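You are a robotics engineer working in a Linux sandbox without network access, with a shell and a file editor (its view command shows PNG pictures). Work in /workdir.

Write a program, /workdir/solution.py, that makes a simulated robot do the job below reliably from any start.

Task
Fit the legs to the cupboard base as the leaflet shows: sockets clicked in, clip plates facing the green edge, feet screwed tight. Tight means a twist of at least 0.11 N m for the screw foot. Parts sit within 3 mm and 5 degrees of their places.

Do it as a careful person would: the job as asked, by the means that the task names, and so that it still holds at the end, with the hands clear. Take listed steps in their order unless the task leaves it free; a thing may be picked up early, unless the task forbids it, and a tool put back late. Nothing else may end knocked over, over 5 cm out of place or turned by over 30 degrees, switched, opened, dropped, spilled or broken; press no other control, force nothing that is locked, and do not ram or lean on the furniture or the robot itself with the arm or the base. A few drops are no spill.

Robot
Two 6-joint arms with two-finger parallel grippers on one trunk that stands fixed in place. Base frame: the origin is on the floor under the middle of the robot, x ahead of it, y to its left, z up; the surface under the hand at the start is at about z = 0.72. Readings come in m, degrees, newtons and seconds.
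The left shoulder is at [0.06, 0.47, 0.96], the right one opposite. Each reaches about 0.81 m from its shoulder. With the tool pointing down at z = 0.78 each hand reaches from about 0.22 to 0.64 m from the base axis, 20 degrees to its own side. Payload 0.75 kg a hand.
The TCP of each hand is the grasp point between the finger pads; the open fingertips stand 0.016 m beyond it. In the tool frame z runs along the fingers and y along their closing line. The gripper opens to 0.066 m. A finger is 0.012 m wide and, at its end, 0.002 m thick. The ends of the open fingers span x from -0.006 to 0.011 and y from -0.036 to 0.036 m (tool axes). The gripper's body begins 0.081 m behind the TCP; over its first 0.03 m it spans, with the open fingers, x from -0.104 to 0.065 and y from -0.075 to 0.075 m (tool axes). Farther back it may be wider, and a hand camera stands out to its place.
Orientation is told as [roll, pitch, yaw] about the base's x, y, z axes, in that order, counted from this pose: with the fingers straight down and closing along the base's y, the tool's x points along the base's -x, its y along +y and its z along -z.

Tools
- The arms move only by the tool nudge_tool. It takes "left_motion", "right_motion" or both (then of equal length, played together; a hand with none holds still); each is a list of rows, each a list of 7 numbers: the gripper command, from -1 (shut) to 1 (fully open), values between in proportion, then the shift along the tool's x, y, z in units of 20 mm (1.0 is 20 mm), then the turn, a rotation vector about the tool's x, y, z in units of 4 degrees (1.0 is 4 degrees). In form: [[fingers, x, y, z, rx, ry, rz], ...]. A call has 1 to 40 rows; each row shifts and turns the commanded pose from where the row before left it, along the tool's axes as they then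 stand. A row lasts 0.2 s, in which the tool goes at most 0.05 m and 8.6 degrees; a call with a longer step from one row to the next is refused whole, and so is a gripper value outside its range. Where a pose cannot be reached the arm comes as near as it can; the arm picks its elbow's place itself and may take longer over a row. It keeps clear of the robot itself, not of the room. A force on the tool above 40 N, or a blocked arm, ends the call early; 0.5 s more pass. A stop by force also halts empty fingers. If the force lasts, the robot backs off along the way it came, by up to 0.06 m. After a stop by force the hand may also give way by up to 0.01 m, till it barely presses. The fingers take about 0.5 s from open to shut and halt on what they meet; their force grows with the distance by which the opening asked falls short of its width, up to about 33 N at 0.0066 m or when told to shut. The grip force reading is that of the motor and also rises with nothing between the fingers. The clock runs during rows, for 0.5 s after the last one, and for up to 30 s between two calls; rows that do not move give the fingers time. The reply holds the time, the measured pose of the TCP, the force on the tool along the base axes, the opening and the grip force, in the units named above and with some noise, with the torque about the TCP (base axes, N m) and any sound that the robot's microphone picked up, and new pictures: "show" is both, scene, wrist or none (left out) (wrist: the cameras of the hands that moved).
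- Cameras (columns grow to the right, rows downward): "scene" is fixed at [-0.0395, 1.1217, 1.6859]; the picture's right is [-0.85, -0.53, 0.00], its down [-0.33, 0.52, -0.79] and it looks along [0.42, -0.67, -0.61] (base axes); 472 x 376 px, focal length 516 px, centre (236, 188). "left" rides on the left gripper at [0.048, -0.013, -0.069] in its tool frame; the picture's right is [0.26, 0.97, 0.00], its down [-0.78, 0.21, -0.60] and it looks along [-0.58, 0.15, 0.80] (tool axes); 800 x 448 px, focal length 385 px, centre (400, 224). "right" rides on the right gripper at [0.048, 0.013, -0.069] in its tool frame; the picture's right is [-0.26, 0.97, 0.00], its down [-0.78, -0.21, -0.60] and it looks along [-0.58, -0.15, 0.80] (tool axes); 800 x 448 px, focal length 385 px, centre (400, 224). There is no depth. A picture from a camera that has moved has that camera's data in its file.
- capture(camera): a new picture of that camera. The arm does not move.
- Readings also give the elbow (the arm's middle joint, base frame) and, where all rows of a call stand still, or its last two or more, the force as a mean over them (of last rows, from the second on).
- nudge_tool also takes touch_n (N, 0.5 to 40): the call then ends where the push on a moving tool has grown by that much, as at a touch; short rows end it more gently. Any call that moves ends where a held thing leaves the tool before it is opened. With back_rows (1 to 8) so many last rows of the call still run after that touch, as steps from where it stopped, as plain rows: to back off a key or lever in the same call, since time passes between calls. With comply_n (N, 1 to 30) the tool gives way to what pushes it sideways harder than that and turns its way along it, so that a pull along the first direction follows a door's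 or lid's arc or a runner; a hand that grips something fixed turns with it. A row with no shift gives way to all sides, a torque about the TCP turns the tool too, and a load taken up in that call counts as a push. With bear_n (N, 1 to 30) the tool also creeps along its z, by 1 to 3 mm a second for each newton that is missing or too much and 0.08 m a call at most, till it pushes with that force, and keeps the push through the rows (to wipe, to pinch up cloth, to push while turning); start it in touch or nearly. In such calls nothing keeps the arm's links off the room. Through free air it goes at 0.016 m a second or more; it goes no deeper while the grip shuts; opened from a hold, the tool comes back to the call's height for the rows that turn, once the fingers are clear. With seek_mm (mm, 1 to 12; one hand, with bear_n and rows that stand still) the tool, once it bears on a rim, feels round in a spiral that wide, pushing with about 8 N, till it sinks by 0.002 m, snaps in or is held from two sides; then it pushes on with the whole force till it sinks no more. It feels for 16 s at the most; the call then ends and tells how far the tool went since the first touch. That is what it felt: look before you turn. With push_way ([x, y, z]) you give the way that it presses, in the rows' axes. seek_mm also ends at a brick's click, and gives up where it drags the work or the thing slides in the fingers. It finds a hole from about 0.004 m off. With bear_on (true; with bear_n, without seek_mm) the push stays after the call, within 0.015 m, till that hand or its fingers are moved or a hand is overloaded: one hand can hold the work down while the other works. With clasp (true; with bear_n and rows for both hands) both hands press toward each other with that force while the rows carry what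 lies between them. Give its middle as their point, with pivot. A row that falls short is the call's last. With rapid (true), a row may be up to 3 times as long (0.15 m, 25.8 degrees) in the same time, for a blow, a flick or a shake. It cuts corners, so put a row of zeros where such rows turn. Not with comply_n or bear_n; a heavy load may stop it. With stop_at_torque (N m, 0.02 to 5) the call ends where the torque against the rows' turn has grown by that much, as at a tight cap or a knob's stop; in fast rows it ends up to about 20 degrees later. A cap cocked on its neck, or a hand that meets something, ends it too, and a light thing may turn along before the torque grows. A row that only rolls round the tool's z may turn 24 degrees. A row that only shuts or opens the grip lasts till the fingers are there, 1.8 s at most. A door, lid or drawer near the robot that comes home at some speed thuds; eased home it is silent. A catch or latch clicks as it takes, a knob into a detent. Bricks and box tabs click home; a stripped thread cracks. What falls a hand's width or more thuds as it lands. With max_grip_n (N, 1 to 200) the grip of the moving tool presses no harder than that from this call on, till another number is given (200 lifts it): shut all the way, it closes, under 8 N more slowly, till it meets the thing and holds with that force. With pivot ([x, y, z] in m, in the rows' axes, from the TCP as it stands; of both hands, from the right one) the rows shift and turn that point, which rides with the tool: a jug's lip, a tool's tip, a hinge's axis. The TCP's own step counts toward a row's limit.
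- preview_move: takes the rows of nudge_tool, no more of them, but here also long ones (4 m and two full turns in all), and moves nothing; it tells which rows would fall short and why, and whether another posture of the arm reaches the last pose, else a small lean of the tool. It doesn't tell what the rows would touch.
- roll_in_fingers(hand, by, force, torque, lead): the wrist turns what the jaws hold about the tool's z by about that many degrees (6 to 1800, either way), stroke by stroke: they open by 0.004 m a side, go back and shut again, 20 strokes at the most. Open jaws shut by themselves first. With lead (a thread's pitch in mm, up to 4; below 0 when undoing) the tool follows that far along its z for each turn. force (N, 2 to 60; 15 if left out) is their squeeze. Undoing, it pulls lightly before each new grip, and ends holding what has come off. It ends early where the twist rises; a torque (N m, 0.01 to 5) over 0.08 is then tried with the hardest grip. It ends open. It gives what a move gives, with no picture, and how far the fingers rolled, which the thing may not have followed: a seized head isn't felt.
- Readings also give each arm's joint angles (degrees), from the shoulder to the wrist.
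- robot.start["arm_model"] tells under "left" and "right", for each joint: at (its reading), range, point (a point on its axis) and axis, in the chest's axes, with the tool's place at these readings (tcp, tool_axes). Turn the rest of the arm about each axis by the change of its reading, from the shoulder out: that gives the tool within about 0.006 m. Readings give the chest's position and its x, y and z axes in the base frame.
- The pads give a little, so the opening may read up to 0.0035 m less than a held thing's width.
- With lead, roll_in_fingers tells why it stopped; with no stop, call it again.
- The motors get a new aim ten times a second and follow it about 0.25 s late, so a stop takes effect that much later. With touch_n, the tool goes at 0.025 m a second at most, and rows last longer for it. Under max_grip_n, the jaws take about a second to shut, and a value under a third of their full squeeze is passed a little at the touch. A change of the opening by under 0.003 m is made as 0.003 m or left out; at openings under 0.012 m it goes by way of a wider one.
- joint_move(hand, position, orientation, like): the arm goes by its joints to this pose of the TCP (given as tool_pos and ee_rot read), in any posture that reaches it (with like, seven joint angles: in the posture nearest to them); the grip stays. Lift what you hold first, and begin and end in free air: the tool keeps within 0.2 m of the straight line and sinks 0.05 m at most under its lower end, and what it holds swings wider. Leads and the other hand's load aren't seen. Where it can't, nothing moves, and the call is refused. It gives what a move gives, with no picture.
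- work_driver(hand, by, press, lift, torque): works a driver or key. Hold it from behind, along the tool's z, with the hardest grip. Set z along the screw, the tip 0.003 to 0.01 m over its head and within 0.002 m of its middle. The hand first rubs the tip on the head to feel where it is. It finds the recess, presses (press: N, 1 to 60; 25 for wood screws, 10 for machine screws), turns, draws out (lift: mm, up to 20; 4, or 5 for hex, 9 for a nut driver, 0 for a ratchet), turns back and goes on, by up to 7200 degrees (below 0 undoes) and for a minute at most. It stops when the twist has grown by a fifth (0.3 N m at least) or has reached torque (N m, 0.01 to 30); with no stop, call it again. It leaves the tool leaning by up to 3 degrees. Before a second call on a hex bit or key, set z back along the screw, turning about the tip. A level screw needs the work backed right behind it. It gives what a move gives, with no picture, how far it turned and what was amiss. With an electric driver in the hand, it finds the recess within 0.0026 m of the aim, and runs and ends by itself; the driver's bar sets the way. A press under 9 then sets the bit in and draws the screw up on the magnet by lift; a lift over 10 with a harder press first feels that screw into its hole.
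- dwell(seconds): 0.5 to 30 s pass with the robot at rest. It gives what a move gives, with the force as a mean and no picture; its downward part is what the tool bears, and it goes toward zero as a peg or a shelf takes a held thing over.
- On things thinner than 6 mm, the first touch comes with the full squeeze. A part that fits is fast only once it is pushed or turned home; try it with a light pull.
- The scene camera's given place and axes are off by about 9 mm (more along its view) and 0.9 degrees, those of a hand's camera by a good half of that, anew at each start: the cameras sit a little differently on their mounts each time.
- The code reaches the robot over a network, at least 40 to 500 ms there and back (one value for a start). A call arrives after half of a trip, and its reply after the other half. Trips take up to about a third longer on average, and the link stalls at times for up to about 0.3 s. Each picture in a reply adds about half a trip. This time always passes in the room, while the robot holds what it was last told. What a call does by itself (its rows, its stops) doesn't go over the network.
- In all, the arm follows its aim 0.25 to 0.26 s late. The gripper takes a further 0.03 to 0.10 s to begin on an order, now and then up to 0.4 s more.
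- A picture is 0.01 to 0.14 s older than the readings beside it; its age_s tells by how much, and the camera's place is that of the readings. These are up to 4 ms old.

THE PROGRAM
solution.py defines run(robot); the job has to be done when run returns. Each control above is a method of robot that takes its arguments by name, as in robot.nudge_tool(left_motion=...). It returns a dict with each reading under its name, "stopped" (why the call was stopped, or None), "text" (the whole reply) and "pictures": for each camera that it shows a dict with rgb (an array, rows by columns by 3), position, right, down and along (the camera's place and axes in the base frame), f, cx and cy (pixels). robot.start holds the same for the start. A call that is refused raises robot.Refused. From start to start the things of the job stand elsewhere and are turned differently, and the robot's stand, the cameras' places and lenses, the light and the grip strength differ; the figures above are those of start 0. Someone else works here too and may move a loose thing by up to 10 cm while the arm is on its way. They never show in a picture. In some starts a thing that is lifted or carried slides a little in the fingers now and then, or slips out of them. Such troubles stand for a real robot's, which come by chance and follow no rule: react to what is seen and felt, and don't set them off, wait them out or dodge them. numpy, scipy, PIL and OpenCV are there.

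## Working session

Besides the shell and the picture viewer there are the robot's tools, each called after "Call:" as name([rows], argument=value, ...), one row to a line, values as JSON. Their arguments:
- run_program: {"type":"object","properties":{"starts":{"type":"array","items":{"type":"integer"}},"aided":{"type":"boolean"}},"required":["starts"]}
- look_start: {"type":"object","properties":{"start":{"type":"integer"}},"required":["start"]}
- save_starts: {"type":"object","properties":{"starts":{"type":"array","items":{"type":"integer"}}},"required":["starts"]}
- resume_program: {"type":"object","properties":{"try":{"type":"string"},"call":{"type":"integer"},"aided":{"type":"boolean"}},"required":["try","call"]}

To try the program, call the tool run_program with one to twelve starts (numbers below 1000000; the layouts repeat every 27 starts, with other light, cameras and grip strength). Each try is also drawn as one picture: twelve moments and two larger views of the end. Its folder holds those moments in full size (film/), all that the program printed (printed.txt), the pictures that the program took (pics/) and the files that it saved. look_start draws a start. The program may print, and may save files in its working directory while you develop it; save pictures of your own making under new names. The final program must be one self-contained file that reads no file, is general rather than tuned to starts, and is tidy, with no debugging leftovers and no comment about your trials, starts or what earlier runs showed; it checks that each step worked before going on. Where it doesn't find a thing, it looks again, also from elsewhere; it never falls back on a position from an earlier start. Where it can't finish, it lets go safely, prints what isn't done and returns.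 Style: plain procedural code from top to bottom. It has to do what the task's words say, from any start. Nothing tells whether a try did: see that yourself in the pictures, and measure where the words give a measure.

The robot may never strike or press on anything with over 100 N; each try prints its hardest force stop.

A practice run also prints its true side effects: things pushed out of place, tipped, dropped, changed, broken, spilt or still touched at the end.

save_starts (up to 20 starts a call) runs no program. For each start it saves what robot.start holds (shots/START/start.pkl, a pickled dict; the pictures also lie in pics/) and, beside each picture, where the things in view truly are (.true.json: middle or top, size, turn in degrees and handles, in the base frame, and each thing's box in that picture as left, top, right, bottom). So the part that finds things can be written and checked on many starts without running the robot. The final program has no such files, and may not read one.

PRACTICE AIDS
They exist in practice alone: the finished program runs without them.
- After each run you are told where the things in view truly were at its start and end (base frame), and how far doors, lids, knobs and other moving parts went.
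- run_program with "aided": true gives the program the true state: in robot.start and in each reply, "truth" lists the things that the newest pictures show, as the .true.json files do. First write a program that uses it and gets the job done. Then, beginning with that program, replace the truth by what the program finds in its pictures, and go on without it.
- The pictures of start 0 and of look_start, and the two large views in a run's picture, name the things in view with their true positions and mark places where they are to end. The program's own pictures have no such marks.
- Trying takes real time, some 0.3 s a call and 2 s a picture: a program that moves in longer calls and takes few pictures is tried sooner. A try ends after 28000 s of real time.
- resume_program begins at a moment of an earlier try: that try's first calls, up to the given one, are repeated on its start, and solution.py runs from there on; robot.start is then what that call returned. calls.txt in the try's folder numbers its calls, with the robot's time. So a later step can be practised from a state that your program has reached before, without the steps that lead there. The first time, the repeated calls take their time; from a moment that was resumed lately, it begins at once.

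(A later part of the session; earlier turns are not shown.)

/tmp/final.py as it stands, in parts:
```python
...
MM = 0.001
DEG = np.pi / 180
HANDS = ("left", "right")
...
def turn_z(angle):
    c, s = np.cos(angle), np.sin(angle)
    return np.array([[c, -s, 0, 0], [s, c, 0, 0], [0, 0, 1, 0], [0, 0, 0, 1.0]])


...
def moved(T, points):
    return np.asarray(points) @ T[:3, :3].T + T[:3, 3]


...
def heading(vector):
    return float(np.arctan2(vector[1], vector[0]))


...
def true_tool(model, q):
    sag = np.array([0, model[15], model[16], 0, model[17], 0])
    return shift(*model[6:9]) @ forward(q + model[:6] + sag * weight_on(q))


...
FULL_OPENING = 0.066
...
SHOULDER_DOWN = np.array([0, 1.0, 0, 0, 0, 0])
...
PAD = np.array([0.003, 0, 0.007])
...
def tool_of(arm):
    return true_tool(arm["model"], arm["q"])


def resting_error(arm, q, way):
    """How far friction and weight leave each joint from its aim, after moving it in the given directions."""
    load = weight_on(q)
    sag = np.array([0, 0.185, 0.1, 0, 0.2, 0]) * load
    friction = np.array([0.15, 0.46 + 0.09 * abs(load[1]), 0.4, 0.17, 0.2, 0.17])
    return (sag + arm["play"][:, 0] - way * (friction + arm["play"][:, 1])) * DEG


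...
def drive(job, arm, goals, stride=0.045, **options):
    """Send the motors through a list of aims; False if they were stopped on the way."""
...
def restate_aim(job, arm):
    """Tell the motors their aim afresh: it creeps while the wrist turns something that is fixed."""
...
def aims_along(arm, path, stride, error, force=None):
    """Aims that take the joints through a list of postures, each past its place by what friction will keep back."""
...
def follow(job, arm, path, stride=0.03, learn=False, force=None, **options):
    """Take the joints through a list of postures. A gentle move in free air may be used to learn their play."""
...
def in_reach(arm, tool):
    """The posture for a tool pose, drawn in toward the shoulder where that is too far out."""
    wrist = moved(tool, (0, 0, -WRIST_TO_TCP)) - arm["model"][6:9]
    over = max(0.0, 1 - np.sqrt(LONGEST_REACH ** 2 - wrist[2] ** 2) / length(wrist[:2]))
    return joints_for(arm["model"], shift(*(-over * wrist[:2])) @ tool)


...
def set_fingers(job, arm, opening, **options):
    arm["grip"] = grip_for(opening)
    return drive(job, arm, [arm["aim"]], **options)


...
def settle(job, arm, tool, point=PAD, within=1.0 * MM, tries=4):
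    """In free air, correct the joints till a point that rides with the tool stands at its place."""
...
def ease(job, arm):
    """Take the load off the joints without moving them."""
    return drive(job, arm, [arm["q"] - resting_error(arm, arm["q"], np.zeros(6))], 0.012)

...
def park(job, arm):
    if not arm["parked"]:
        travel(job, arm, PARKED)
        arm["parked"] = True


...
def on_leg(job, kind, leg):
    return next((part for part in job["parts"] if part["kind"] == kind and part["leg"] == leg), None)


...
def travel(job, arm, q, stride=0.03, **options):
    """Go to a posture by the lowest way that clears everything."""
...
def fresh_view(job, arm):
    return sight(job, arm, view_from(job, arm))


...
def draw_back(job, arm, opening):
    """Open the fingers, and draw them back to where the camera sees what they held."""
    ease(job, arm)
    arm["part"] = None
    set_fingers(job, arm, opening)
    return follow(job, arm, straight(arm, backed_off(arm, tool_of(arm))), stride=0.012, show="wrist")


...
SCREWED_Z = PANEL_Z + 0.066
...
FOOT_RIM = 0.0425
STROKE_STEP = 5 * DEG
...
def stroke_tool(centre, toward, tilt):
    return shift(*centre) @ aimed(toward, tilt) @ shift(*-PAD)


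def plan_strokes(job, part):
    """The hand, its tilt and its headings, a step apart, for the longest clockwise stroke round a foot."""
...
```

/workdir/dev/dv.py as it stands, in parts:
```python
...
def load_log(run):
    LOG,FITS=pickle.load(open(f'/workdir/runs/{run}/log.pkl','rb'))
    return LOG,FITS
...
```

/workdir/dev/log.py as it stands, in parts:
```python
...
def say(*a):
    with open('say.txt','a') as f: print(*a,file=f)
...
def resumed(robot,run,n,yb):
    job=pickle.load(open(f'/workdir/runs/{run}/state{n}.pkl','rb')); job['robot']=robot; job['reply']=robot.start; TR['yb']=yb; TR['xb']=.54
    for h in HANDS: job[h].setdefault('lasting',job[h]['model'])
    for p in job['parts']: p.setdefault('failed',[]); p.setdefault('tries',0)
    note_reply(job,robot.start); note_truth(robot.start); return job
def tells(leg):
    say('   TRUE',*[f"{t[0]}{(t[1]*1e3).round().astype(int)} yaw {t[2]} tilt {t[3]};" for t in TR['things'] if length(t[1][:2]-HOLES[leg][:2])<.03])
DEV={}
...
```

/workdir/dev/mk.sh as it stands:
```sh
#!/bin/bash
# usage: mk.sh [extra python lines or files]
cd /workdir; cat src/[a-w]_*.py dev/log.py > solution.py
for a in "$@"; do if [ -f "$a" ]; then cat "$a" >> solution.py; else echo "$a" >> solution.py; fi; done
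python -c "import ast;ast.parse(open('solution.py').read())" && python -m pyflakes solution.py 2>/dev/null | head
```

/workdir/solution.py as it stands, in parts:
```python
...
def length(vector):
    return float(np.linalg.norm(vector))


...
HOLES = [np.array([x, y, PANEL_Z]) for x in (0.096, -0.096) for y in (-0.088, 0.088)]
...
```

```bash
cd /workdir; grep -E "FORCE|   M |TRUE" runs/015_start2/say.txt | tail -60 | cut -c1-200; echo; grep -E "^TURN" runs/017_start2/say.txt runs/018_start2/say.txt | cut -c1-160
```

```text
  see sight_resting<take_hold<bring foot leg None ok worth 1.00 94/94 moved [ 0.7  0.1 -1.2  0.3  0.7  0.3] lean 0.2 TRUE [ 110 -205  763] tilt 0 yaw -90.0 err [ 0.6 -0.1 -2.2]
  see sight_held<hover_over<put_on_leg foot leg None ok worth 0.85 147/172 moved [-1.1 -0.8  1.3 -1.1  0.8 -0. ] lean 1.4 TRUE [-94  87 897] tilt 1 yaw -59.0 err [-0.2 -0.5  3. ]
  see sight_resting<let_go<put_on_leg foot leg 3 ok worth 0.97 102/105 moved [ 0.6 -0.1  1.8  0.   0.3  0.2] lean 0.5 TRUE [-95  88 854] tilt 0 yaw -59.0 err [-0.2  0.4  1.8]
   TRUE tube[-95  88 803] yaw -176.0 tilt 0; clip[-101   88  801] yaw -91.0 tilt 0; socket[-96  88 767] yaw -101.0 tilt 0; foot[-95  88 854] yaw -59.0 tilt 0;
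FORCE (0, 0, -7)
   M [0.1, 0.0, 0.04] dq [0.04, -0.59, -2.01, 0.16, 0.78, -0.42]
   TRUE tube[-95  88 803] yaw 177.0 tilt 1; clip[-101   88  801] yaw -91.0 tilt 0; socket[-96  88 767] yaw -101.0 tilt 0; foot[-95  88 852] yaw 121.0 tilt 1;
FORCE (0, 0, -7)
   M [0.03, 0.16, 0.09] dq [-0.17, -0.57, -2.33, 0.35, 1.03, -0.87]
   TRUE tube[-95  88 803] yaw 172.0 tilt 1; clip[-101   88  801] yaw -91.0 tilt 0; socket[-96  88 767] yaw -102.0 tilt 0; foot[-95  87 851] yaw -59.0 tilt 1;
FORCE (0, 0, -7)
   M [0.09, -0.08, 0.02] dq [-0.28, -0.63, -2.11, 0.42, 0.7, -0.78]
   TRUE tube[-95  88 803] yaw 166.0 tilt 1; clip[-101   88  801] yaw -91.0 tilt 0; socket[-96  88 767] yaw -102.0 tilt 0; foot[-95  87 850] yaw 122.0 tilt 1;
FORCE (0, 0, -7)
   M [-0.31, -0.4, 0.02] dq [-0.36, -0.22, -2.33, 0.48, 0.77, -0.88]
   TRUE tube[-96  88 803] yaw 158.0 tilt 1; clip[-101   89  801] yaw -91.0 tilt 0; socket[-96  88 767] yaw -102.0 tilt 0; foot[-95  88 848] yaw -58.0 tilt 1;
FORCE (0, 0, -7)
   M [0.12, 0.21, 0.07] dq [-0.69, -0.64, -2.47, 0.58, 1.22, -1.25]
   TRUE tube[-96  88 803] yaw 152.0 tilt 0; clip[-102   89  801] yaw -92.0 tilt 0; socket[-96  88 767] yaw -102.0 tilt 0; foot[-96  87 847] yaw 122.0 tilt 0;
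FORCE (0, 0, -7)
   M [0.16, 0.16, 0.04] dq [-0.66, -1.06, -2.08, 0.39, 0.85, -1.03]
   TRUE tube[-95  88 803] yaw 146.0 tilt 0; clip[-102   88  801] yaw -92.0 tilt 0; socket[-96  88 767] yaw -102.0 tilt 0; foot[-95  88 845] yaw -58.0 tilt 0;
FORCE (0, 0, -7)
   M [-0.04, -0.11, 0.11] dq [-0.9, -0.57, -2.34, 0.89, 0.87, -1.89]
   TRUE tube[-95  88 803] yaw -12.0 tilt 1; clip[-102   88  801] yaw -93.0 tilt 0; socket[-96  88 767] yaw -102.0 tilt 0; foot[-95  88 845] yaw 123.0 tilt 1;
FORCE (0, 0, -7)
   M [0.03, 0.23, 0.12] dq [-1.14, -1.17, -1.77, 0.37, 0.86, -1.87]
   TRUE tube[-95  87 803] yaw -102.0 tilt 1; clip[-102   88  801] yaw -93.0 tilt 0; socket[-96  88 767] yaw -102.0 tilt 0; foot[-96  87 845] yaw 33.0 tilt 1;
   M [0.16, 0.29, 0.12] dq [-1.03, -0.77, -2.41, 0.53, 1.39, -1.92]
   TRUE tube[-96  87 803] yaw 176.0 tilt 1; clip[-102   88  801] yaw -94.0 tilt 0; socket[-96  88 767] yaw -103.0 tilt 0; foot[-97  87 845] yaw -57.0 tilt 1;
FORCE (0, 0, -20)
   M [-0.03, 0.24, 0.13] dq [-1.1, -3.67, -1.97, 0.3, 0.29, -1.93]
   TRUE tube[-96  88 803] yaw 147.0 tilt 1; clip[-102   89  801] yaw -94.0 tilt 0; socket[-96  88 767] yaw -103.0 tilt 0; foot[-97  88 845] yaw -86.0 tilt 1;
   M [-0.15, -0.06, 0.17] dq [-1.21, -3.67, -1.93, 0.5, 0.29, -2.05]
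   TRUE tube[-96  88 803] yaw 119.0 tilt 1; clip[-102   88  801] yaw -95.0 tilt 0; socket[-96  88 767] yaw -104.0 tilt 0; foot[-97  88 845] yaw -116.0 tilt 1;
   M [0.11, 0.2, 0.19] dq [-1.17, -3.48, -2.29, 0.63, 0.54, -2.13]
   TRUE tube[-96  88 803] yaw 91.0 tilt 1; clip[-102   89  801] yaw -95.0 tilt 0; socket[-96  88 767] yaw -104.0 tilt 0; foot[-97  88 845] yaw -146.0 tilt 1;
FORCE [ 2.9 -2.8 -7. ]
   M [0.35, 0.25, 0.11] dq [-1.24, -0.77, -1.55, 0.67, 1.32, -1.89]
   TRUE tube[-95  88 803] yaw 62.0 tilt 1; clip[-102   88  801] yaw -96.0 tilt 0; socket[-96  88 767] yaw -104.0 tilt 0; foot[-94  88 845] yaw -176.0 tilt 1;
   M [-0.02, 0.02, 0.1] dq [-1.24, -0.86, -1.36, 0.71, 0.98, -2.21]
   TRUE tube[-95  88 803] yaw 32.0 tilt 1; clip[-101   88  801] yaw -95.0 tilt 0; socket[-96  88 767] yaw -104.0 tilt 0; foot[-94  87 845] yaw 155.0 tilt 1;
   M [0.02, 0.17, 0.15] dq [-1.27, -0.63, -1.79, 0.59, 1.12, -2.03]
   TRUE tube[-95  87 803] yaw 2.0 tilt 2; clip[-101   88  801] yaw -96.0 tilt 0; socket[-96  88 767] yaw -104.0 tilt 0; foot[-94  86 845] yaw 125.0 tilt 2;
FORCE [ 5.8 -5.5 -7. ]
   M [0.33, 0.24, 0.11] dq [-1.17, -0.99, -0.98, 0.84, 1.03, -1.79]
   TRUE tube[-94  88 803] yaw -28.0 tilt 2; clip[-101   89  801] yaw -96.0 tilt 0; socket[-96  88 767] yaw -105.0 tilt 0; foot[-93  88 845] yaw 95.0 tilt 2;
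   M [0.23, 0.22, 0.13] dq [-1.34, -0.77, -1.43, 0.7, 1.18, -1.84]
   TRUE tube[-94  87 804] yaw -58.0 tilt 2; clip[-101   88  801] yaw -97.0 tilt 0; socket[-96  88 767] yaw -105.0 tilt 0; foot[-93  86 845] yaw 65.0 tilt 2;
   M [0.08, 0.37, 0.23] dq [-1.5, -0.65, -1.63, 0.29, 1.06, -2.43]
   TRUE tube[-95  86 804] yaw -87.0 tilt 4; clip[-101   88  801] yaw -98.0 tilt 1; socket[-96  88 767] yaw -105.0 tilt 1; foot[-94  83 845] yaw 35.0 tilt 4;

runs/018_start2/say.txt:TURN -1 M -0.21 -0.19 dq5 1.01 q5 91.4 foot 35.0 tube -87.0 rel 122.0
runs/018_start2/say.txt:TURN -1 M -0.2 -0.21 dq5 0.92 q5 90.3 foot 36.0 tube -87.0 rel 123.0
runs/018_start2/say.txt:TURN -1 M -0.21 -0.19 dq5 0.82 q5 89.2 foot 37.0 tube -87.0 rel 124.0
runs/018_start2/say.txt:TURN -2 M -0.22 -0.22 dq5 1.12 q5 87.5 foot 39.0 tube -87.0 rel 126.0
runs/018_start2/say.txt:TURN -3 M -0.19 -0.12 dq5 0.94 q5 84.3 foot 42.0 tube -87.0 rel 129.0
runs/018_start2/say.txt:TURN -4 M -0.15 -0.14 dq5 0.88 q5 80.2 foot 46.0 tube -87.0 rel 133.0
runs/018_start2/say.txt:TURN -6 M -0.13 -0.11 dq5 0.64 q5 74.0 foot 52.0 tube -87.0 rel 139.0
runs/018_start2/say.txt:TURN -8 M -0.05 -0.04 dq5 0.22 q5 65.6 foot 61.0 tube -87.0 rel 148.0
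runs/018_start2/say.txt:TURN -10 M -0.06 -0.02 dq5 0.22 q5 55.6 foot 71.0 tube -87.0 rel 158.0
runs/018_start2/say.txt:TURN -10 M -0.04 -0.08 dq5 0.33 q5 45.7 foot 81.0 tube -87.0 rel 168.0
runs/018_start2/say.txt:TURN 6 M 0.04 0.07 dq5 -0.36 q5 51.0 foot 76.0 tube -87.0 rel 163.0
runs/018_start2/say.txt:TURN 6 M 0.02 0.04 dq5 -0.14 q5 57.2 foot 70.0 tube -87.0 rel 157.0
runs/018_start2/say.txt:TURN 6 M 0.02 0.06 dq5 -0.47 q5 62.9 foot 64.0 tube -87.0 rel 151.0
runs/018_start2/say.txt:TURN 5 M 0.06 0.05 dq5 -0.41 q5 68.0 foot 58.0 tube -87.0 rel 145.0
runs/018_start2/say.txt:TURN 5 M 0.1 0.08 dq5 -0.49 q5 72.9 foot 54.0 tube -87.0 rel 141.0
runs/018_start2/say.txt:TURN 5 M 0.08 0.11 dq5 -0.58 q5 77.8 foot 49.0 tube -87.0 rel 136.0
runs/018_start2/say.txt:TURN 4 M 0.15 0.13 dq5 -0.56 q5 81.8 foot 45.0 tube -87.0 rel 132.0
runs/018_start2/say.txt:TURN 4 M 0.18 0.15 dq5 -0.90 q5 85.5 foot 41.0 tube -87.0 rel 128.0
runs/018_start2/say.txt:TURN 4 M 0.22 0.25 dq5 -0.87 q5 89.5 foot 37.0 tube -87.0 rel 124.0
runs/018_start2/say.txt:TURN 4 M 0.21 0.22 dq5 -1.01 q5 93.3 foot 33.0 tube -87.0 rel 120.0
runs/018_start2/say.txt:TURN 4 M 0.32 0.32 dq5 -1.33 q5 97.0 foot 29.0 tube -88.0 rel 117.0
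runs/018_start2/say.txt:TURN 4 M 0.46 0.46 dq5 -2.07 q5 100.3 foot 26.0 tube -91.0 rel 117.0
runs/018_start2/say.txt:TURN 4 M 0.51 0.48 dq5 -1.89 q5 104.5 foot 22.0 tube -95.0 rel 117.0
runs/018_start2/say.txt:TURN 4 M 0.6 0.26 dq5 -1.14 q5 109.2 foot 19.0 tube -98.0 rel 117.0
runs/018_start2/say.txt:TURN 4 M 0.42 0.41 dq5 -2.01 q5 112.4 foot 14.0 tube -103.0 rel 117.0
runs/018_start2/say.txt:TURN 6 M 0.46 0.4 dq5 -1.90 q5 118.5 foot 8.0 tube -109.0 rel 117.0
runs/018_start2/say.txt:TURN 6 M 0.46 0.44 dq5 -1.85 q5 124.5 foot 2.0 tube -115.0 rel 117.0
runs/018_start2/say.txt:TURN 6 M 0.79 0.75 dq5 -3.12 q5 129.2 foot -3.0 tube -120.0 rel 117.0
runs/018_start2/say.txt:TURN 6 M 0.96 0.88 dq5 -3.72 q5 134.6 foot -8.0 tube -125.0 rel 117.0
runs/018_start2/say.txt:TURN 6 M 0.97 0.89 dq5 -3.86 q5 140.5 foot -14.0 tube -130.0 rel 116.0
runs/018_start2/say.txt:TURN 8 M 0.53 0.48 dq5 -2.09 q5 150.3 foot -23.0 tube -140.0 rel 117.0
runs/018_start2/say.txt:TURN 8 M 0.79 0.73 dq5 -2.78 q5 157.6 foot -30.0 tube -147.0 rel 117.0
runs/018_start2/say.txt:TURN 8 M 0.75 0.7 dq5 -3.03 q5 165.3 foot -38.0 tube -155.0 rel 117.0
runs/018_start2/say.txt:TURN 8 M 0.82 0.82 dq5 -3.30 q5 170.7 foot -43.0 tube -160.0 rel 117.0
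```

```bash
cd /workdir; cat > dev/t78.py <<'E'
"""degrees by which each foot ended short of the thread's hard stop (needs aided logs)"""
from dv import *
import re
for run in sys.argv[1:]:
    LOG,FITS=load_log(run); yb=None
    for l in LOG:
        for t in l.get('truth') or []:
            if 'panel' in t['name'] and yb is None: yb=t['centre'][1]
    out=[]
    for leg in range(4):
        c=HOLES[leg][:2]+(.54,yb); seq=[]
        for i,l in enumerate(LOG):
            ts={t['name']:t for t in l.get('truth') or [] if length(np.array(t['centre'][:2])-c)<.012}
            if 'screw foot' in ts and 'leg tube' in ts and ts['screw foot']['centre'][2]<.8575:
                seq.append((i,(ts['screw foot']['yaw']-ts['leg tube']['yaw'])%360,ts['screw foot']['centre'][2],l['tag']))
        if not seq: continue
        first=[s for s in seq if s[3].startswith('stroke')]
        if not first: continue
        pre=[s for s in seq if s[0]<first[0][0]]
        r0=pre[-1][1] if pre else np.nan
        out.append('leg %d short %4.0f (z %.0f)'%(leg,(seq[-1][1]-r0+180)%360-180,seq[-1][2]*1e3))
    print(run,' | '.join(out))
E
cd dev; python t78.py 022_start33 022_start36 022_start38 022_start44 022_start47 022_start52 019_start0 019_start2 019_start3 019_start4 019_start5 019_start18 020_start1 020_start10 020_start3 020_start4 021_start13 021_start7; for r in 019_start2 020_start1 021_start7 022_start33; do grep -E "^RUNNING_PRESS|^TIGHTENING" ../runs/$r/solution.py; done
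```

```text
022_start33 leg 0 short    5 (z 845) | leg 1 short    0 (z 845) | leg 2 short    7 (z 845) | leg 3 short    5 (z 845)
022_start36 leg 0 short    5 (z 845) | leg 1 short    6 (z 845) | leg 2 short    8 (z 845) | leg 3 short    7 (z 845)
022_start38 leg 0 short    0 (z 845) | leg 1 short    0 (z 845) | leg 2 short    6 (z 845) | leg 3 short    9 (z 845)
022_start44 leg 0 short    0 (z 845) | leg 1 short    0 (z 845) | leg 2 short    5 (z 845) | leg 3 short   10 (z 845)
022_start47 leg 0 short    8 (z 845) | leg 1 short    0 (z 845) | leg 2 short    9 (z 845) | leg 3 short    7 (z 845)
022_start52 leg 0 short    2 (z 845) | leg 1 short   -1 (z 845) | leg 2 short   10 (z 845) | leg 3 short    8 (z 845)
019_start0 leg 0 short    2 (z 845) | leg 1 short    1 (z 845) | leg 2 short    6 (z 845) | leg 3 short    5 (z 845)
019_start2 leg 0 short    5 (z 845) | leg 1 short    0 (z 845) | leg 2 short    1 (z 845) | leg 3 short    0 (z 845)
019_start3 leg 0 short  -28 (z 848) | leg 1 short    4 (z 845) | leg 2 short    6 (z 845) | leg 3 short    0 (z 845)
019_start4 leg 0 short    0 (z 845) | leg 1 short    8 (z 845) | leg 2 short    7 (z 845) | leg 3 short   -1 (z 845)
019_start5 
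019_start18 leg 0 short    1 (z 845) | leg 1 short    5 (z 845) | leg 2 short    3 (z 845) | leg 3 short    5 (z 845)
020_start1 leg 0 short    7 (z 845) | leg 1 short    0 (z 845) | leg 2 short    8 (z 845)
020_start10 leg 0 short    5 (z 845) | leg 1 short    0 (z 845) | leg 2 short   10 (z 845)
020_start3 leg 0 short    0 (z 845) | leg 1 short    0 (z 845)
020_start4 leg 0 short    0 (z 845) | leg 1 short    8 (z 845)
021_start13 
021_start7 
RUNNING_PRESS, TIGHTENING_PRESS = 8, 21
RUNNING_PRESS, TIGHTENING_PRESS = 8, 21
TIGHTENING_TURN = 300 * DEG
RUNNING_PRESS, TIGHTENING_PRESS = 8, 21
TIGHTENING_TURN = 300 * DEG
RUNNING_PRESS, TIGHTENING_PRESS = 8, 21
TIGHTENING_TURN = 300 * DEG
```

```bash
cd /workdir; for r in 022_start36 022_start47 022_start52; do ls runs/$r | grep state | sed 's/state//;s/.pkl//' | sort -n | tail -2 | tr '\n' ' '; wc -l runs/$r/calls.txt; tail -4 runs/$r/calls.txt | cut -c1-150; grep -E "^#" runs/$r/say.txt | tail -2 | cut -c1-100; done
cat > dev/x6.py <<'E'
def twist_test(run,n,yb,variants):
    def main(robot):
        job=resumed(robot,run,n,yb)
        for leg,vs in variants:
            part=on_leg(job,'foot',leg); hand,tilt,headings=plan_strokes(job,part); arm=job[hand]; arm['grip']=1.0
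            axis=(part['pose'][:2,3]+HOLES[leg][:2])/2
            travel(job,arm,in_reach(arm,stroke_tool((*axis,SCREWED_Z+FOOT_RIM+.03),headings[0],tilt)),show='wrist'); fresh_view(job,arm); tells(leg)
            tools=[stroke_tool((*axis,SCREWED_Z+FOOT_RIM),t,tilt) for t in headings[:19]]
            across=turn_z(heading(HOLES[leg]-arm['model'][6:9]))[:3,1]; across=across*-np.sign(across@HOLES[leg])
            for press,side,stop in vs:
                settle(job,arm,tools[0],within=1.5*MM,tries=3); set_fingers(job,arm,0)
                path,before=[in_reach(arm,t) for t in tools],tool_of(arm)
                aims=aims_along(arm,path,.02,resting_error(arm,path[0],SHOULDER_DOWN),across*side-(0,0,press))[0]
                drive(job,arm,aims[:1]); M0=job['reply'][hand+'_moment'][2]
                drive(job,arm,aims[1:],stop_at_torque=stop); r=job['reply']
                swept=(heading(before[:3,1])-heading(tool_of(arm)[:3,1])+30*DEG)%(2*np.pi)-30*DEG
                ts={t[0]:t for t in TR['things'] if length(t[1][:2]-axis)<.03}
                say('TWIST',leg,press,side,stop,'swept %.0f'%(swept/DEG),'M',M0,r[hand+'_moment'][2],'F',r[hand+'_wrist_force'],'rel',(ts['foot'][2]-ts['tube'][2])%360,'tilt',ts['tube'][3],'|',r['stopped'])
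                ease(job,arm); set_fingers(job,arm,FULL_OPENING); restate_aim(job,arm); tells(leg)
                follow(job,arm,path[:max(1,round(swept/STROKE_STEP))][:0:-2]+path[:1])
            draw_back(job,arm,FULL_OPENING)
        for h in HANDS: park(job,job[h])
    DEV['main']=main
E
```

```text
729 747 759 runs/022_start36/calls.txt
756 1738.0 s nudge_tool
757 1740.7 s nudge_tool
758 1741.7 s joint_move
759 1746.8 s nudge_tool
#758 restate t1742 moved [-0.1 -0.1  0.  -0.2 -0.2 -0.1] 
#759 travel<park l t1747 n22 [-283.6  513.   980.9] q [  0 -28 131   0  78   0] F [5 0 2] w63.8  
700 703 704 runs/022_start47/calls.txt
701 1626.1 s nudge_tool
702 1630.1 s nudge_tool
703 1633.6 s nudge_tool
704 1637.8 s nudge_tool
#703 travel<look<look_again l t1634 n14 [-211.2   92.   908. ] q [-56  19  93   6  62 -44] F [-3  4 
#704 travel<park l t1638 n17 [-282.9  462.9  983.6] q [  0 -29 131   0  78   0] F [ 5 -1  0] w65.9  
766 769 784 runs/022_start52/calls.txt
781 1853.0 s nudge_tool
782 1855.7 s nudge_tool
783 1856.7 s joint_move
784 1861.4 s nudge_tool
#783 restate t1857 moved [-0.  -0.  -0.1  0.   0.1 -0. ] 
#784 travel<park l t1861 n20 [-281.5  461.   982.7] q [  0 -29 131   0  78   0] F [ 4 -1  1] w63.7  
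```

```bash
cd /workdir; dev/mk.sh dev/x6.py "twist_test('022_start47',703,.01,[(2,[(21,0,.2),(21,2,.2),(21,4,.2),(21,6,.2)]),(3,[(30,0,.15),(21,3,.15),(21,5,.25)]),(0,[(21,0,.2),(21,2,.2),(21,4,.2),(21,6,.2)]),(1,[(8,0,.2),(21,3,.2)])])"
```

```text
(no output)
```

Call:
resume_program(try="022_start47", call=703, aided=true)

```text
start 47: the program ran to its end; ended at 1876 s after 127 calls; force stops 0; side effects: none; picture: runs/024_start47/film.png
truly, at the start (base frame, m): leg tube middle [0.427, 0.291, 0.78], turned -161.0 degrees; leg tube middle [0.348, 0.304, 0.762], turned -130.0 degrees; leg tube middle [0.318, 0.221, 0.736], turned -96.0 degrees; leg tube middle [0.49, 0.353, 0.78], turned 26.0 degrees; plinth clip middle [0.342, 0.025, 0.733], turned -83.0 degrees; plinth clip middle [0.469, -0.208, 0.751], turned -123.0 degrees; leg socket middle [0.65, 0.215, 0.761], turned -90.0 degrees; leg socket middle [0.65, 0.3, 0.761], turned -90.0 degrees; leg socket middle [0.565, 0.215, 0.761], turned -90.0 degrees; leg socket middle [0.565, 0.3, 0.761], turned -90.0 degrees; screw foot middle [0.65, -0.195, 0.763], turned -90.0 degrees; screw foot middle [0.65, -0.28, 0.763], turned -90.0 degrees; screw foot middle [0.565, -0.195, 0.763], turned -90.0 degrees; screw foot middle [0.565, -0.28, 0.763], turned -90.0 degrees; cupboard base panel middle [0.54, 0.01, 0.747], turned -90.0 degrees; leg kit board middle [0.54, 0.01, 0.742], turned -90.0 degrees
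truly, at the end (base frame, m): leg tube middle [0.633, 0.098, 0.804], turned -111.0 degrees; leg tube middle [0.445, -0.08, 0.805], turned -69.0 degrees; leg tube middle [0.444, 0.099, 0.804], turned 27.0 degrees; leg tube middle [0.634, -0.073, 0.806], turned 30.0 degrees; plinth clip middle [0.438, 0.1, 0.802], turned -95.0 degrees; plinth clip middle [0.438, -0.078, 0.803], turned -100.0 degrees; leg socket middle [0.634, 0.098, 0.768], turned -118.0 degrees; leg socket middle [0.443, -0.078, 0.768], turned -133.0 degrees; leg socket middle [0.635, -0.076, 0.769], turned -155.0 degrees; screw foot middle [0.633, -0.07, 0.847], turned -23.0 degrees; screw foot middle [0.445, 0.1, 0.846], turned -152.0 degrees; screw foot middle [0.446, -0.081, 0.847], turned 108.0 degrees; screw foot middle [0.631, 0.098, 0.846], turned 124.0 degrees
```

```bash
cd /workdir; grep -E "TWIST|   TRUE" runs/024_start47/say.txt | cut -c1-260; grep -E "STROKE " runs/022_start47/say.txt | awk '{print $NF}' | tr '\n' ' '
```

```text
   TRUE tube[-96 -88 803] yaw 111.0 tilt 0; clip[-103  -88  801] yaw -92.0 tilt 0; socket[-97 -88 767] yaw -128.0 tilt 0; foot[-96 -88 845] yaw -65.0 tilt 0;
TWIST 2 21 0 0.2 swept 89 M -0.02 0.13 F [-6.7, -7.4, 20.6] rel 185.0 tilt 1 | None
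   TRUE tube[-97 -88 803] yaw 21.0 tilt 0; clip[-103  -88  801] yaw -93.0 tilt 0; socket[-97 -88 767] yaw -129.0 tilt 0; foot[-97 -88 845] yaw -155.0 tilt 0;
TWIST 2 21 2 0.2 swept 89 M -0.03 0.13 F [-6.1, -0.3, 24.6] rel 178.0 tilt 1 | None
   TRUE tube[-96 -88 803] yaw -62.0 tilt 0; clip[-103  -88  801] yaw -95.0 tilt 0; socket[-97 -88 767] yaw -131.0 tilt 0; foot[-96 -88 845] yaw 116.0 tilt 0;
TWIST 2 21 4 0.2 swept 9 M 0.0 -0.04 F [0.0, 0.8, 6.0] rel 175.0 tilt 6 | stopped in row 3 (right hand): the torque grew by the amount asked; the commanded pose is now the measured one
   TRUE tube[-97 -88 804] yaw -67.0 tilt 0; clip[-103  -87  801] yaw -99.0 tilt 0; socket[-97 -88 767] yaw -132.0 tilt 0; foot[-97 -89 845] yaw 108.0 tilt 0;
TWIST 2 21 6 0.2 swept 3 M -0.04 -0.2 F [7.0, 8.4, 8.4] rel 176.0 tilt 9 | stopped in row 3 (right hand): the torque grew by the amount asked; the commanded pose is now the measured one
   TRUE tube[-95 -90 805] yaw -69.0 tilt 3; clip[-101  -89  803] yaw -100.0 tilt 3; socket[-96 -89 768] yaw -133.0 tilt 3; foot[-93 -92 847] yaw 108.0 tilt 3;
   TRUE tube[-96  88 803] yaw 58.0 tilt 0; clip[-103   89  801] yaw -91.0 tilt 0; socket[-97  88 767] yaw -118.0 tilt 0; foot[-96  88 845] yaw -115.0 tilt 0;
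TWIST 3 30 0 0.15 swept 24 M 0.01 -0.05 F [1.3, -1.3, 4.9] rel 181.0 tilt 0 | stopped in row 6 (left hand): the torque grew by the amount asked; the commanded pose is now the measured one
   TRUE tube[-97  88 803] yaw 41.0 tilt 0; clip[-103   89  801] yaw -93.0 tilt 0; socket[-97  88 767] yaw -119.0 tilt 0; foot[-97  88 845] yaw -138.0 tilt 0;
TWIST 3 21 3 0.15 swept 12 M 0.07 -0.04 F [1.8, -2.5, 6.7] rel 181.0 tilt 5 | stopped in row 3 (left hand): the torque grew by the amount asked; the commanded pose is now the measured one
   TRUE tube[-97  88 803] yaw 29.0 tilt 0; clip[-103   89  801] yaw -93.0 tilt 0; socket[-97  88 767] yaw -120.0 tilt 0; foot[-97  88 845] yaw -150.0 tilt 0;
TWIST 3 21 5 0.25 swept 5 M 0.02 -0.2 F [-3.7, 3.2, 0.6] rel 181.0 tilt 8 | stopped in row 3 (left hand): the torque grew by the amount asked; the commanded pose is now the measured one
   TRUE tube[-95  89 804] yaw 27.0 tilt 2; clip[-101   90  802] yaw -95.0 tilt 2; socket[-96  89 768] yaw -120.0 tilt 2; foot[-95  90 846] yaw -152.0 tilt 2;
   TRUE tube[ 95 -88 803] yaw -64.0 tilt 0; socket[ 95 -88 767] yaw -139.0 tilt 0; foot[ 95 -88 845] yaw -109.0 tilt 0;
TWIST 0 21 0 0.2 swept 90 M -0.04 0.26 F [-8.6, -15.5, 28.1] rel 307.0 tilt 2 | None
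   TRUE tube[ 95 -88 803] yaw -145.0 tilt 0; socket[ 95 -88 767] yaw -142.0 tilt 0; foot[ 95 -88 845] yaw 162.0 tilt 0;
TWIST 0 21 2 0.2 swept 38 M 0.07 -0.13 F [-3.5, -1.8, -1.7] rel 307.0 tilt 6 | stopped in row 9 (right hand): the torque grew by the amount asked; the commanded pose is now the measured one
   TRUE tube[ 94 -88 804] yaw 178.0 tilt 1; socket[ 95 -88 767] yaw -144.0 tilt 1; foot[ 94 -89 846] yaw 125.0 tilt 1;
TWIST 0 21 4 0.2 swept 91 M 0.15 -0.06 F [1.3, 1.2, 0.7] rel 307.0 tilt 4 | stopped in row 18 (right hand): the held thing left the tool; the commanded pose is now the measured one
   TRUE tube[ 92 -84 805] yaw 97.0 tilt 4; socket[ 94 -87 769] yaw -150.0 tilt 4; foot[ 91 -82 847] yaw 44.0 tilt 4;
TWIST 0 21 6 0.2 swept 80 M 0.02 -0.15 F [6.8, 9.1, -2.6] rel 308.0 tilt 5 | stopped in row 17 (right hand): the held thing left the tool; the commanded pose is now the measured one
   TRUE tube[ 94 -83 806] yaw 29.0 tilt 5; socket[ 94 -86 769] yaw -155.0 tilt 5; foot[ 93 -79 847] yaw -23.0 tilt 5;
   TRUE tube[ 95  88 803] yaw -16.0 tilt 0; socket[ 95  88 767] yaw -117.0 tilt 0; foot[ 95  88 845] yaw -141.0 tilt 0;
TWIST 1 8 0 0.2 swept 90 M -0.08 0.18 F [-10.2, 2.1, 14.1] rel 236.0 tilt 0 | None
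   TRUE tube[ 96  88 803] yaw -105.0 tilt 0; socket[ 95  88 767] yaw -117.0 tilt 0; foot[ 96  88 845] yaw 130.0 tilt 0;
TWIST 1 21 3 0.2 swept 10 M -0.1 -0.18 F [-6.7, 6.7, 0.1] rel 235.0 tilt 8 | stopped in row 3 (left hand): the torque grew by the amount asked; the commanded pose is now the measured one
   TRUE tube[ 93  88 804] yaw -111.0 tilt 2; socket[ 94  88 768] yaw -118.0 tilt 2; foot[ 91  88 846] yaw 124.0 tilt 2;
223.0 138.0 54.0 329.0 244.0 159.0 72.0 349.0 264.0 174.0 85.0 357.0 315.0 315.0 316.0 315.0 235.0 152.0 66.0 341.0 254.0 169.0 85.0 1.0 277.0 194.0 109.0 22.0 293.0 239.0 236.0 236.0 236.0 235.0 235.0 7.0 201.0 36.0 224.0 56.0 242.0 185.0 184.0 11.0 199.0 27.0 215.0 44.0 229.0 186.0 187.0 187.0 
```

```bash
cd /workdir; cat > dev/t79.py <<'E'
"""last true tilt and offset of each part on each leg (aided logs)"""
from dv import *
for run in sys.argv[1:]:
    LOG,FITS=load_log(run); yb=None
    for l in LOG:
        for t in l.get('truth') or []:
            if 'panel' in t['name']: 
                if yb is None: yb=t['centre'][1]
                pan=t
    out=[]
    for leg in range(4):
        c=HOLES[leg][:2]+(.54,yb); last={}
        for l in LOG:
            for t in l.get('truth') or []:
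                if length(np.array(t['centre'][:2])-c)<.014: last[t['name'].split()[-1][0]]=t
        out.append(' '.join('%s%d/%.0f'%(k,t['tilt'],t['centre'][2]*1e3) for k,t in sorted(last.items()))+' off %s'%np.round((np.array(last['f']['centre'][:2])-np.array(last['s']['centre'][:2]))*1e3).astype(int))
    print(run,' | '.join(out))
E
cd dev; python t79.py 022_start33 022_start36 022_start38 022_start44 022_start47 022_start52; cd ..
sed -i 's/            for press,side,stop in vs:/            for press,side,stop in vs:\n                if press>21 and job.get("fz",0)>33: continue/; s/^                ease(job,arm); set_fingers(job,arm,FULL_OPENING); restate_aim(job,arm); tells(leg)/                job["fz"]=max(job.get("fz",0),F0,length(r[hand+"_wrist_force"])) if 0 else max(F0,length(r[hand+"_wrist_force"])); ease(job,arm); set_fingers(job,arm,FULL_OPENING); restate_aim(job,arm); tells(leg)/; s/M0=job\[.reply.\]\[hand+._moment.\]\[2\]/M0=job["reply"][hand+"_moment"][2]; F0=length(job["reply"][hand+"_wrist_force"])/; s/,.M.,M0,/,"F0 %.0f"%F0,"M",M0,/; s/^            part=on_leg/            job["fz"]=0; part=on_leg/' dev/x6.py; cat dev/x6.py | sed -n 4,22p | cut -c1-200
dev/mk.sh dev/x6.py "twist_test('022_start36',747,-.04,[(0,[(p,0,.15) for p in (21,24,27,30)]),(1,[(p,0,.15) for p in (21,24,27,30)]),(2,[(p,0,.15) for p in (21,25,29,33)]),(3,[(p,0,.15) for p in (21,25,29,33)])])"
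```

```text
022_start33 f0/845 s0/767 t0/803 off [0 1] | f0/845 s0/767 t0/803 off [1 0] | c0/801 f0/845 s0/767 t0/803 off [ 1 -1] | c0/801 f0/845 s0/767 t0/804 off [1 0]
022_start36 f0/845 s0/767 t0/803 off [1 1] | f0/845 s0/767 t0/803 off [1 0] | c0/801 f0/845 s0/767 t0/803 off [ 0 -1] | c0/801 f0/845 s0/767 t0/803 off [1 0]
022_start38 f0/845 s0/767 t0/803 off [0 0] | f0/845 s0/767 t0/803 off [0 0] | c0/801 f0/845 s0/767 t0/803 off [0 0] | c0/801 f0/845 s0/767 t0/803 off [-1  0]
022_start44 f0/845 s0/767 t0/803 off [0 0] | f0/845 s0/767 t0/803 off [0 0] | c0/801 f0/845 s0/767 t0/803 off [ 0 -1] | c0/801 f0/845 s0/767 t0/803 off [-1  0]
022_start47 f0/845 s0/767 t0/803 off [0 0] | f0/845 s0/767 t0/803 off [0 0] | c0/801 f0/845 s0/767 t0/803 off [1 0] | c0/801 f0/845 s0/767 t0/803 off [1 1]
022_start52 f0/845 s0/767 t0/803 off [0 0] | f0/845 s0/767 t0/803 off [0 0] | c0/801 f0/845 s0/767 t0/803 off [ 0 -1] | c0/801 f0/845 s0/767 t0/803 off [0 0]
        for leg,vs in variants:
            job["fz"]=0; part=on_leg(job,'foot',leg); hand,tilt,headings=plan_strokes(job,part); arm=job[hand]; arm['grip']=1.0
            axis=(part['pose'][:2,3]+HOLES[leg][:2])/2
            travel(job,arm,in_reach(arm,stroke_tool((*axis,SCREWED_Z+FOOT_RIM+.03),headings[0],tilt)),show='wrist'); fresh_view(job,arm); tells(leg)
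            tools=[stroke_tool((*axis,SCREWED_Z+FOOT_RIM),t,tilt) for t in headings[:19]]
            across=turn_z(heading(HOLES[leg]-arm['model'][6:9]))[:3,1]; across=across*-np.sign(across@HOLES[leg])
            for press,side,stop in vs:
                if press>21 and job.get("fz",0)>33: continue
                settle(job,arm,tools[0],within=1.5*MM,tries=3); set_fingers(job,arm,0)
                path,before=[in_reach(arm,t) for t in tools],tool_of(arm)
                aims=aims_along(arm,path,.02,resting_error(arm,path[0],SHOULDER_DOWN),across*side-(0,0,press))[0]
                drive(job,arm,aims[:1]); M0=job["reply"][hand+"_moment"][2]; F0=length(job["reply"][hand+"_wrist_force"])
                drive(job,arm,aims[1:],stop_at_torque=stop); r=job['reply']
                swept=(heading(before[:3,1])-heading(tool_of(arm)[:3,1])+30*DEG)%(2*np.pi)-30*DEG
                ts={t[0]:t for t in TR['things'] if length(t[1][:2]-axis)<.03}
                say('TWIST',leg,press,side,stop,'swept %.0f'%(swept/DEG),"F0 %.0f"%F0,"M",M0,r[hand+'_moment'][2],'F',r[hand+'_wrist_force'],'rel',(ts['foot'][2]-ts['tube'][2])%360,'tilt',ts['tube'][3
                job["fz"]=max(job.get("fz",0),F0,length(r[hand+"_wrist_force"])) if 0 else max(F0,length(r[hand+"_wrist_force"])); ease(job,arm); set_fingers(job,arm,FULL_OPENING); restate_aim(job,arm
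                follow(job,arm,path[:max(1,round(swept/STROKE_STEP))][:0:-2]+path[:1])
            draw_back(job,arm,FULL_OPENING)
```

Call:
resume_program(try="022_start36", call=747, aided=true)

```text
start 36: the program ran to its end; ended at 1937 s after 113 calls; force stops 0; side effects: none; picture: runs/025_start36/film.png
truly, at the start (base frame, m): leg tube middle [0.325, -0.052, 0.762], turned 79.0 degrees; leg tube middle [0.495, 0.277, 0.78], turned -115.0 degrees; leg tube middle [0.397, 0.158, 0.78], turned -25.0 degrees; leg tube middle [0.34, 0.257, 0.762], turned -158.0 degrees; plinth clip middle [0.414, -0.235, 0.751], turned 82.0 degrees; plinth clip middle [0.429, -0.304, 0.751], turned 94.0 degrees; leg socket middle [0.65, 0.165, 0.761], turned -90.0 degrees; leg socket middle [0.65, 0.25, 0.761], turned -90.0 degrees; leg socket middle [0.565, 0.165, 0.761], turned -90.0 degrees; leg socket middle [0.565, 0.25, 0.761], turned -90.0 degrees; screw foot middle [0.65, -0.245, 0.763], turned -90.0 degrees; screw foot middle [0.65, -0.33, 0.763], turned -90.0 degrees; screw foot middle [0.565, -0.245, 0.763], turned -90.0 degrees; screw foot middle [0.565, -0.33, 0.763], turned -90.0 degrees; cupboard base panel middle [0.54, -0.04, 0.747], turned -90.0 degrees; leg kit board middle [0.54, -0.04, 0.742], turned -90.0 degrees
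truly, at the end (base frame, m): leg tube middle [0.635, -0.128, 0.804], turned -178.0 degrees; leg tube middle [0.636, 0.048, 0.803], turned -45.0 degrees; leg tube middle [0.443, 0.049, 0.803], turned 141.0 degrees; plinth clip middle [0.437, 0.05, 0.801], turned -95.0 degrees; leg socket middle [0.635, 0.048, 0.767], turned -92.0 degrees; leg socket middle [0.443, 0.049, 0.767], turned -117.0 degrees; leg socket middle [0.635, -0.128, 0.767], turned -114.0 degrees; screw foot middle [0.635, -0.128, 0.845], turned 23.0 degrees; screw foot middle [0.443, 0.049, 0.845], turned -95.0 degrees; screw foot middle [0.636, 0.048, 0.845], turned 119.0 degrees
```

```bash
cd /workdir; grep -E "TWIST|   TRUE" runs/025_start36/say.txt | sed -E 's/; the commanded.*//; s/tube\[/t[/; s/socket\[/s[/; s/foot\[/f[/; s/clip\[/c[/' | cut -c1-190; grep -E "STROKE |STROKES" runs/022_start36/say.txt | awk '/STROKES/{printf "%s | ", p} {p=$NF} END {print p}'
```

```text
   TRUE t[ 96 -87 803] yaw -25.0 tilt 0; s[ 95 -88 767] yaw -111.0 tilt 0; f[ 96 -87 845] yaw -179.0 tilt 0;
TWIST 0 21 0 0.15 swept 91 F0 32 M -0.18 0.19 F [-6.1, -9.3, 25.1] rel 202.0 tilt 2 | None
   TRUE t[ 96 -87 803] yaw -111.0 tilt 0; s[ 95 -88 767] yaw -112.0 tilt 0; f[ 96 -87 845] yaw 90.0 tilt 0;
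TWIST 0 24 0 0.15 swept 14 F0 27 M -0.02 -0.14 F [-9.7, -1.8, -0.2] rel 202.0 tilt 7 | stopped in row 4 (right hand): the torque grew by the amount asked
   TRUE t[ 95 -88 804] yaw -123.0 tilt 1; s[ 95 -88 767] yaw -113.0 tilt 1; f[ 95 -89 846] yaw 78.0 tilt 1;
TWIST 0 27 0 0.15 swept 54 F0 38 M 0.04 0.04 F [-0.8, 1.5, 2.9] rel 201.0 tilt 4 | stopped in row 12 (right hand): the torque grew by the amount asked
   TRUE t[ 95 -88 804] yaw -178.0 tilt 0; s[ 95 -88 767] yaw -114.0 tilt 0; f[ 95 -88 845] yaw 23.0 tilt 0;
   TRUE t[ 96  88 803] yaw 72.0 tilt 0; s[ 95  88 767] yaw -90.0 tilt 0; f[ 96  88 845] yaw -119.0 tilt 0;
TWIST 1 21 0 0.15 swept 39 F0 27 M 0.03 0.0 F [-3.4, 2.7, 2.3] rel 168.0 tilt 3 | stopped in row 10 (left hand): the torque grew by the amount asked
   TRUE t[ 96  88 803] yaw 34.0 tilt 0; s[ 95  88 767] yaw -90.0 tilt 0; f[ 96  88 845] yaw -158.0 tilt 0;
TWIST 1 24 0 0.15 swept 81 F0 36 M 0.17 0.29 F [-14.5, 3.2, 26.5] rel 164.0 tilt 4 | None
   TRUE t[ 96  88 803] yaw -45.0 tilt 0; s[ 95  88 767] yaw -92.0 tilt 0; f[ 96  88 845] yaw 119.0 tilt 0;
   TRUE t[-97 -88 803] yaw 163.0 tilt 0; c[-103  -88  801] yaw -90.0 tilt 0; s[-97 -87 767] yaw -168.0 tilt 0; f[-97 -88 845] yaw -116.0 tilt 0;
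TWIST 2 21 0 0.15 swept 90 F0 25 M 0.04 0.1 F [-6.1, -5.8, 24.0] rel 79.0 tilt 1 | None
   TRUE t[-97 -87 803] yaw 74.0 tilt 0; c[-103  -87  801] yaw -89.0 tilt 0; s[-97 -87 767] yaw -169.0 tilt 0; f[-97 -87 845] yaw 154.0 tilt 0;
TWIST 2 25 0 0.15 swept 17 F0 27 M 0.1 -0.05 F [0.1, -0.2, 6.2] rel 80.0 tilt 0 | stopped in row 5 (right hand): the torque grew by the amount asked
   TRUE t[-96 -88 803] yaw 58.0 tilt 0; c[-103  -87  801] yaw -90.0 tilt 0; s[-97 -87 767] yaw -170.0 tilt 0; f[-96 -88 845] yaw 137.0 tilt 0;
TWIST 2 29 0 0.15 swept 9 F0 30 M 0.06 -0.01 F [1.8, 1.7, 5.2] rel 79.0 tilt 0 | stopped in row 3 (right hand): the torque grew by the amount asked
   TRUE t[-97 -88 803] yaw 49.0 tilt 0; c[-103  -88  801] yaw -90.0 tilt 0; s[-97 -87 767] yaw -170.0 tilt 0; f[-97 -88 845] yaw 128.0 tilt 0;
TWIST 2 33 0 0.15 swept 9 F0 25 M 0.03 -0.03 F [0.4, 1.7, 6.4] rel 74.0 tilt 2 | stopped in row 3 (right hand): the torque grew by the amount asked
   TRUE t[-96 -88 803] yaw 45.0 tilt 0; c[-103  -88  801] yaw -91.0 tilt 0; s[-97 -87 767] yaw -170.0 tilt 0; f[-96 -88 845] yaw 119.0 tilt 0;
   TRUE t[-97  89 803] yaw 151.0 tilt 0; c[-103   89  801] yaw -95.0 tilt 0; s[-97  89 767] yaw -117.0 tilt 0; f[-97  89 845] yaw -82.0 tilt 0;
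TWIST 3 21 0 0.15 swept 11 F0 25 M 0.05 -0.05 F [8.7, -8.8, 6.1] rel 127.0 tilt 0 | stopped in row 3 (left hand): the torque grew by the amount asked
   TRUE t[-96  89 803] yaw 141.0 tilt 0; c[-103   89  801] yaw -95.0 tilt 0; s[-97  89 767] yaw -117.0 tilt 0; f[-96  89 845] yaw -93.0 tilt 0;
TWIST 3 25 0 0.15 swept 3 F0 33 M 0.06 -0.03 F [2.6, -2.7, 4.2] rel 124.0 tilt 1 | stopped in row 3 (left hand): the torque grew by the amount asked
   TRUE t[-97  89 803] yaw 141.0 tilt 0; c[-103   90  801] yaw -95.0 tilt 0; s[-97  89 767] yaw -117.0 tilt 0; f[-97  89 845] yaw -95.0 tilt 0;
 | 206.0 | 170.0 | 81.0 | 127.0
```

```bash
cd /workdir; cat > dev/t80.py <<'E'
"""true tilt of tube and socket at the end of each gripped stroke (aided logs)"""
from dv import *
for run in sys.argv[1:]:
    LOG,FITS=load_log(run); yb=[t['centre'][1] for l in LOG for t in l.get('truth') or [] if 'panel' in t['name']][0]
    for leg in range(4):
        c=HOLES[leg][:2]+(.54,yb); o=[]
        for l in LOG:
            h=l['hand']
            if l['tag'].startswith('stroke') and l.get('n',0)>8 and l[h+'_grip_width']<.06 and length(moved(true_tool(l['model'],l['q']),PAD)[:2]-HOLES[leg][:2])<.03:
                ts={t['name'].split()[-1][0]:t['tilt'] for t in l.get('truth') or [] if length(np.array(t['centre'][:2])-c)<.014}
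                o.append('%s/%s(%.0f)'%(ts.get('t','-'),ts.get('s','-'),length(l[h+'_wrist_force'])))
        print(run[4:],leg,' '.join(o[-9:]))
E
cd dev; python t80.py 022_start33 022_start36 022_start38 022_start44 022_start47 022_start52
```

```text
start33 0 2/0(15) 1/0(17) 2/0(33) 2/0(33) 2/0(31) 1/0(31) 1/0(32) 2/0(31) 2/0(32)
start33 1 2/0(16) 0/0(15) 1/0(30) 1/0(32) 2/0(31) 2/0(31) 2/0(30) 2/0(32) 1/0(32)
start33 2 0/0(5) 1/0(11) 0/0(16) 1/0(13) 1/0(13) 1/0(21) 1/0(20) 1/0(22)
start33 3 2/0(12) 1/0(15) 0/0(14) 1/0(13) 1/0(6) 1/0(19) 2/0(21) 1/0(16)
start36 0 1/0(17) 1/0(16) 1/0(18) 2/0(31) 2/0(33) 2/0(32) 3/0(31) 3/0(33) 4/0(30)
start36 1 1/0(17) 2/0(31) 3/0(31) 3/0(32) 4/0(31) 3/1(31) 3/0(31) 3/0(30) 2/0(26)
start36 2 0/0(10) 1/0(12) 0/0(12) 0/0(11) 0/0(10) 1/0(20) 0/0(20) 1/0(21) 1/0(24)
start36 3 1/0(9) 1/0(16) 0/0(3) 1/0(9) 1/0(13) 1/0(16) 2/0(20) 1/0(23)
start38 0 1/0(18) 1/0(19) 1/0(32) 1/0(33) 2/0(32) 2/0(32) 1/0(32) 2/0(31) 1/0(31)
start38 1 2/0(19) 2/0(20) 1/0(17) 2/0(31) 2/0(32) 1/0(32) 1/0(33) 2/0(32) 3/0(30)
start38 2 1/0(9) 1/0(4) 1/0(8) 1/0(12) 0/0(15) 0/0(22) 1/0(19) 1/0(19)
start38 3 0/0(6) 0/0(10) 0/0(13) 1/0(12) 0/0(13) 1/0(20) 1/0(22) 1/0(20)
start44 0 1/0(17) 1/0(16) 2/0(33) 2/0(32) 2/0(31) 2/0(33) 2/0(32) 2/0(31) 3/0(24)
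start44 1 1/0(17) 1/0(18) 2/0(33) 2/0(33) 2/0(32) 2/0(32) 2/0(34) 2/0(32) 3/0(27)
start44 2 1/0(11) 0/0(14) 0/0(7) 0/0(6) 0/0(13) 1/0(14) 0/0(18) 1/0(19)
start44 3 1/1(10) 1/1(10) 2/0(13) 1/0(15) 1/0(11) 1/0(22) 1/0(20) 1/0(20)
start47 0 2/0(18) 2/0(20) 2/0(33) 1/0(33) 1/0(31) 1/0(32) 1/0(33) 2/0(32) 2/0(31)
start47 1 0/0(17) 1/0(16) 2/0(31) 2/0(30) 5/0(31) 2/0(32) 2/0(32) 2/0(28) 5/0(29)
start47 2 0/0(11) 1/0(8) 1/0(14) 0/0(13) 1/0(14) 0/0(23) 1/0(21) 1/0(15)
start47 3 1/0(14) 0/0(6) 0/0(11) 0/0(11) 1/0(12) 1/0(12) 1/0(19) 1/0(19) 0/0(27)
start52 0 1/0(18) 2/0(17) 2/0(31) 2/0(31) 2/0(30) 2/0(31) 2/0(31) 2/0(31) 2/0(31)
start52 1 1/0(15) 1/0(15) 2/0(30) 2/0(30) 3/0(29) 2/0(31) 2/0(30) 2/0(31) 2/0(30)
start52 2 1/0(12) 1/0(13) 0/0(14) 0/0(8) 0/0(4) 1/0(21) 1/0(23) 1/0(21)
start52 3 1/1(17) 1/0(12) 1/0(18) 1/0(12) 0/0(10) 1/0(17) 1/0(13) 1/0(18)
```

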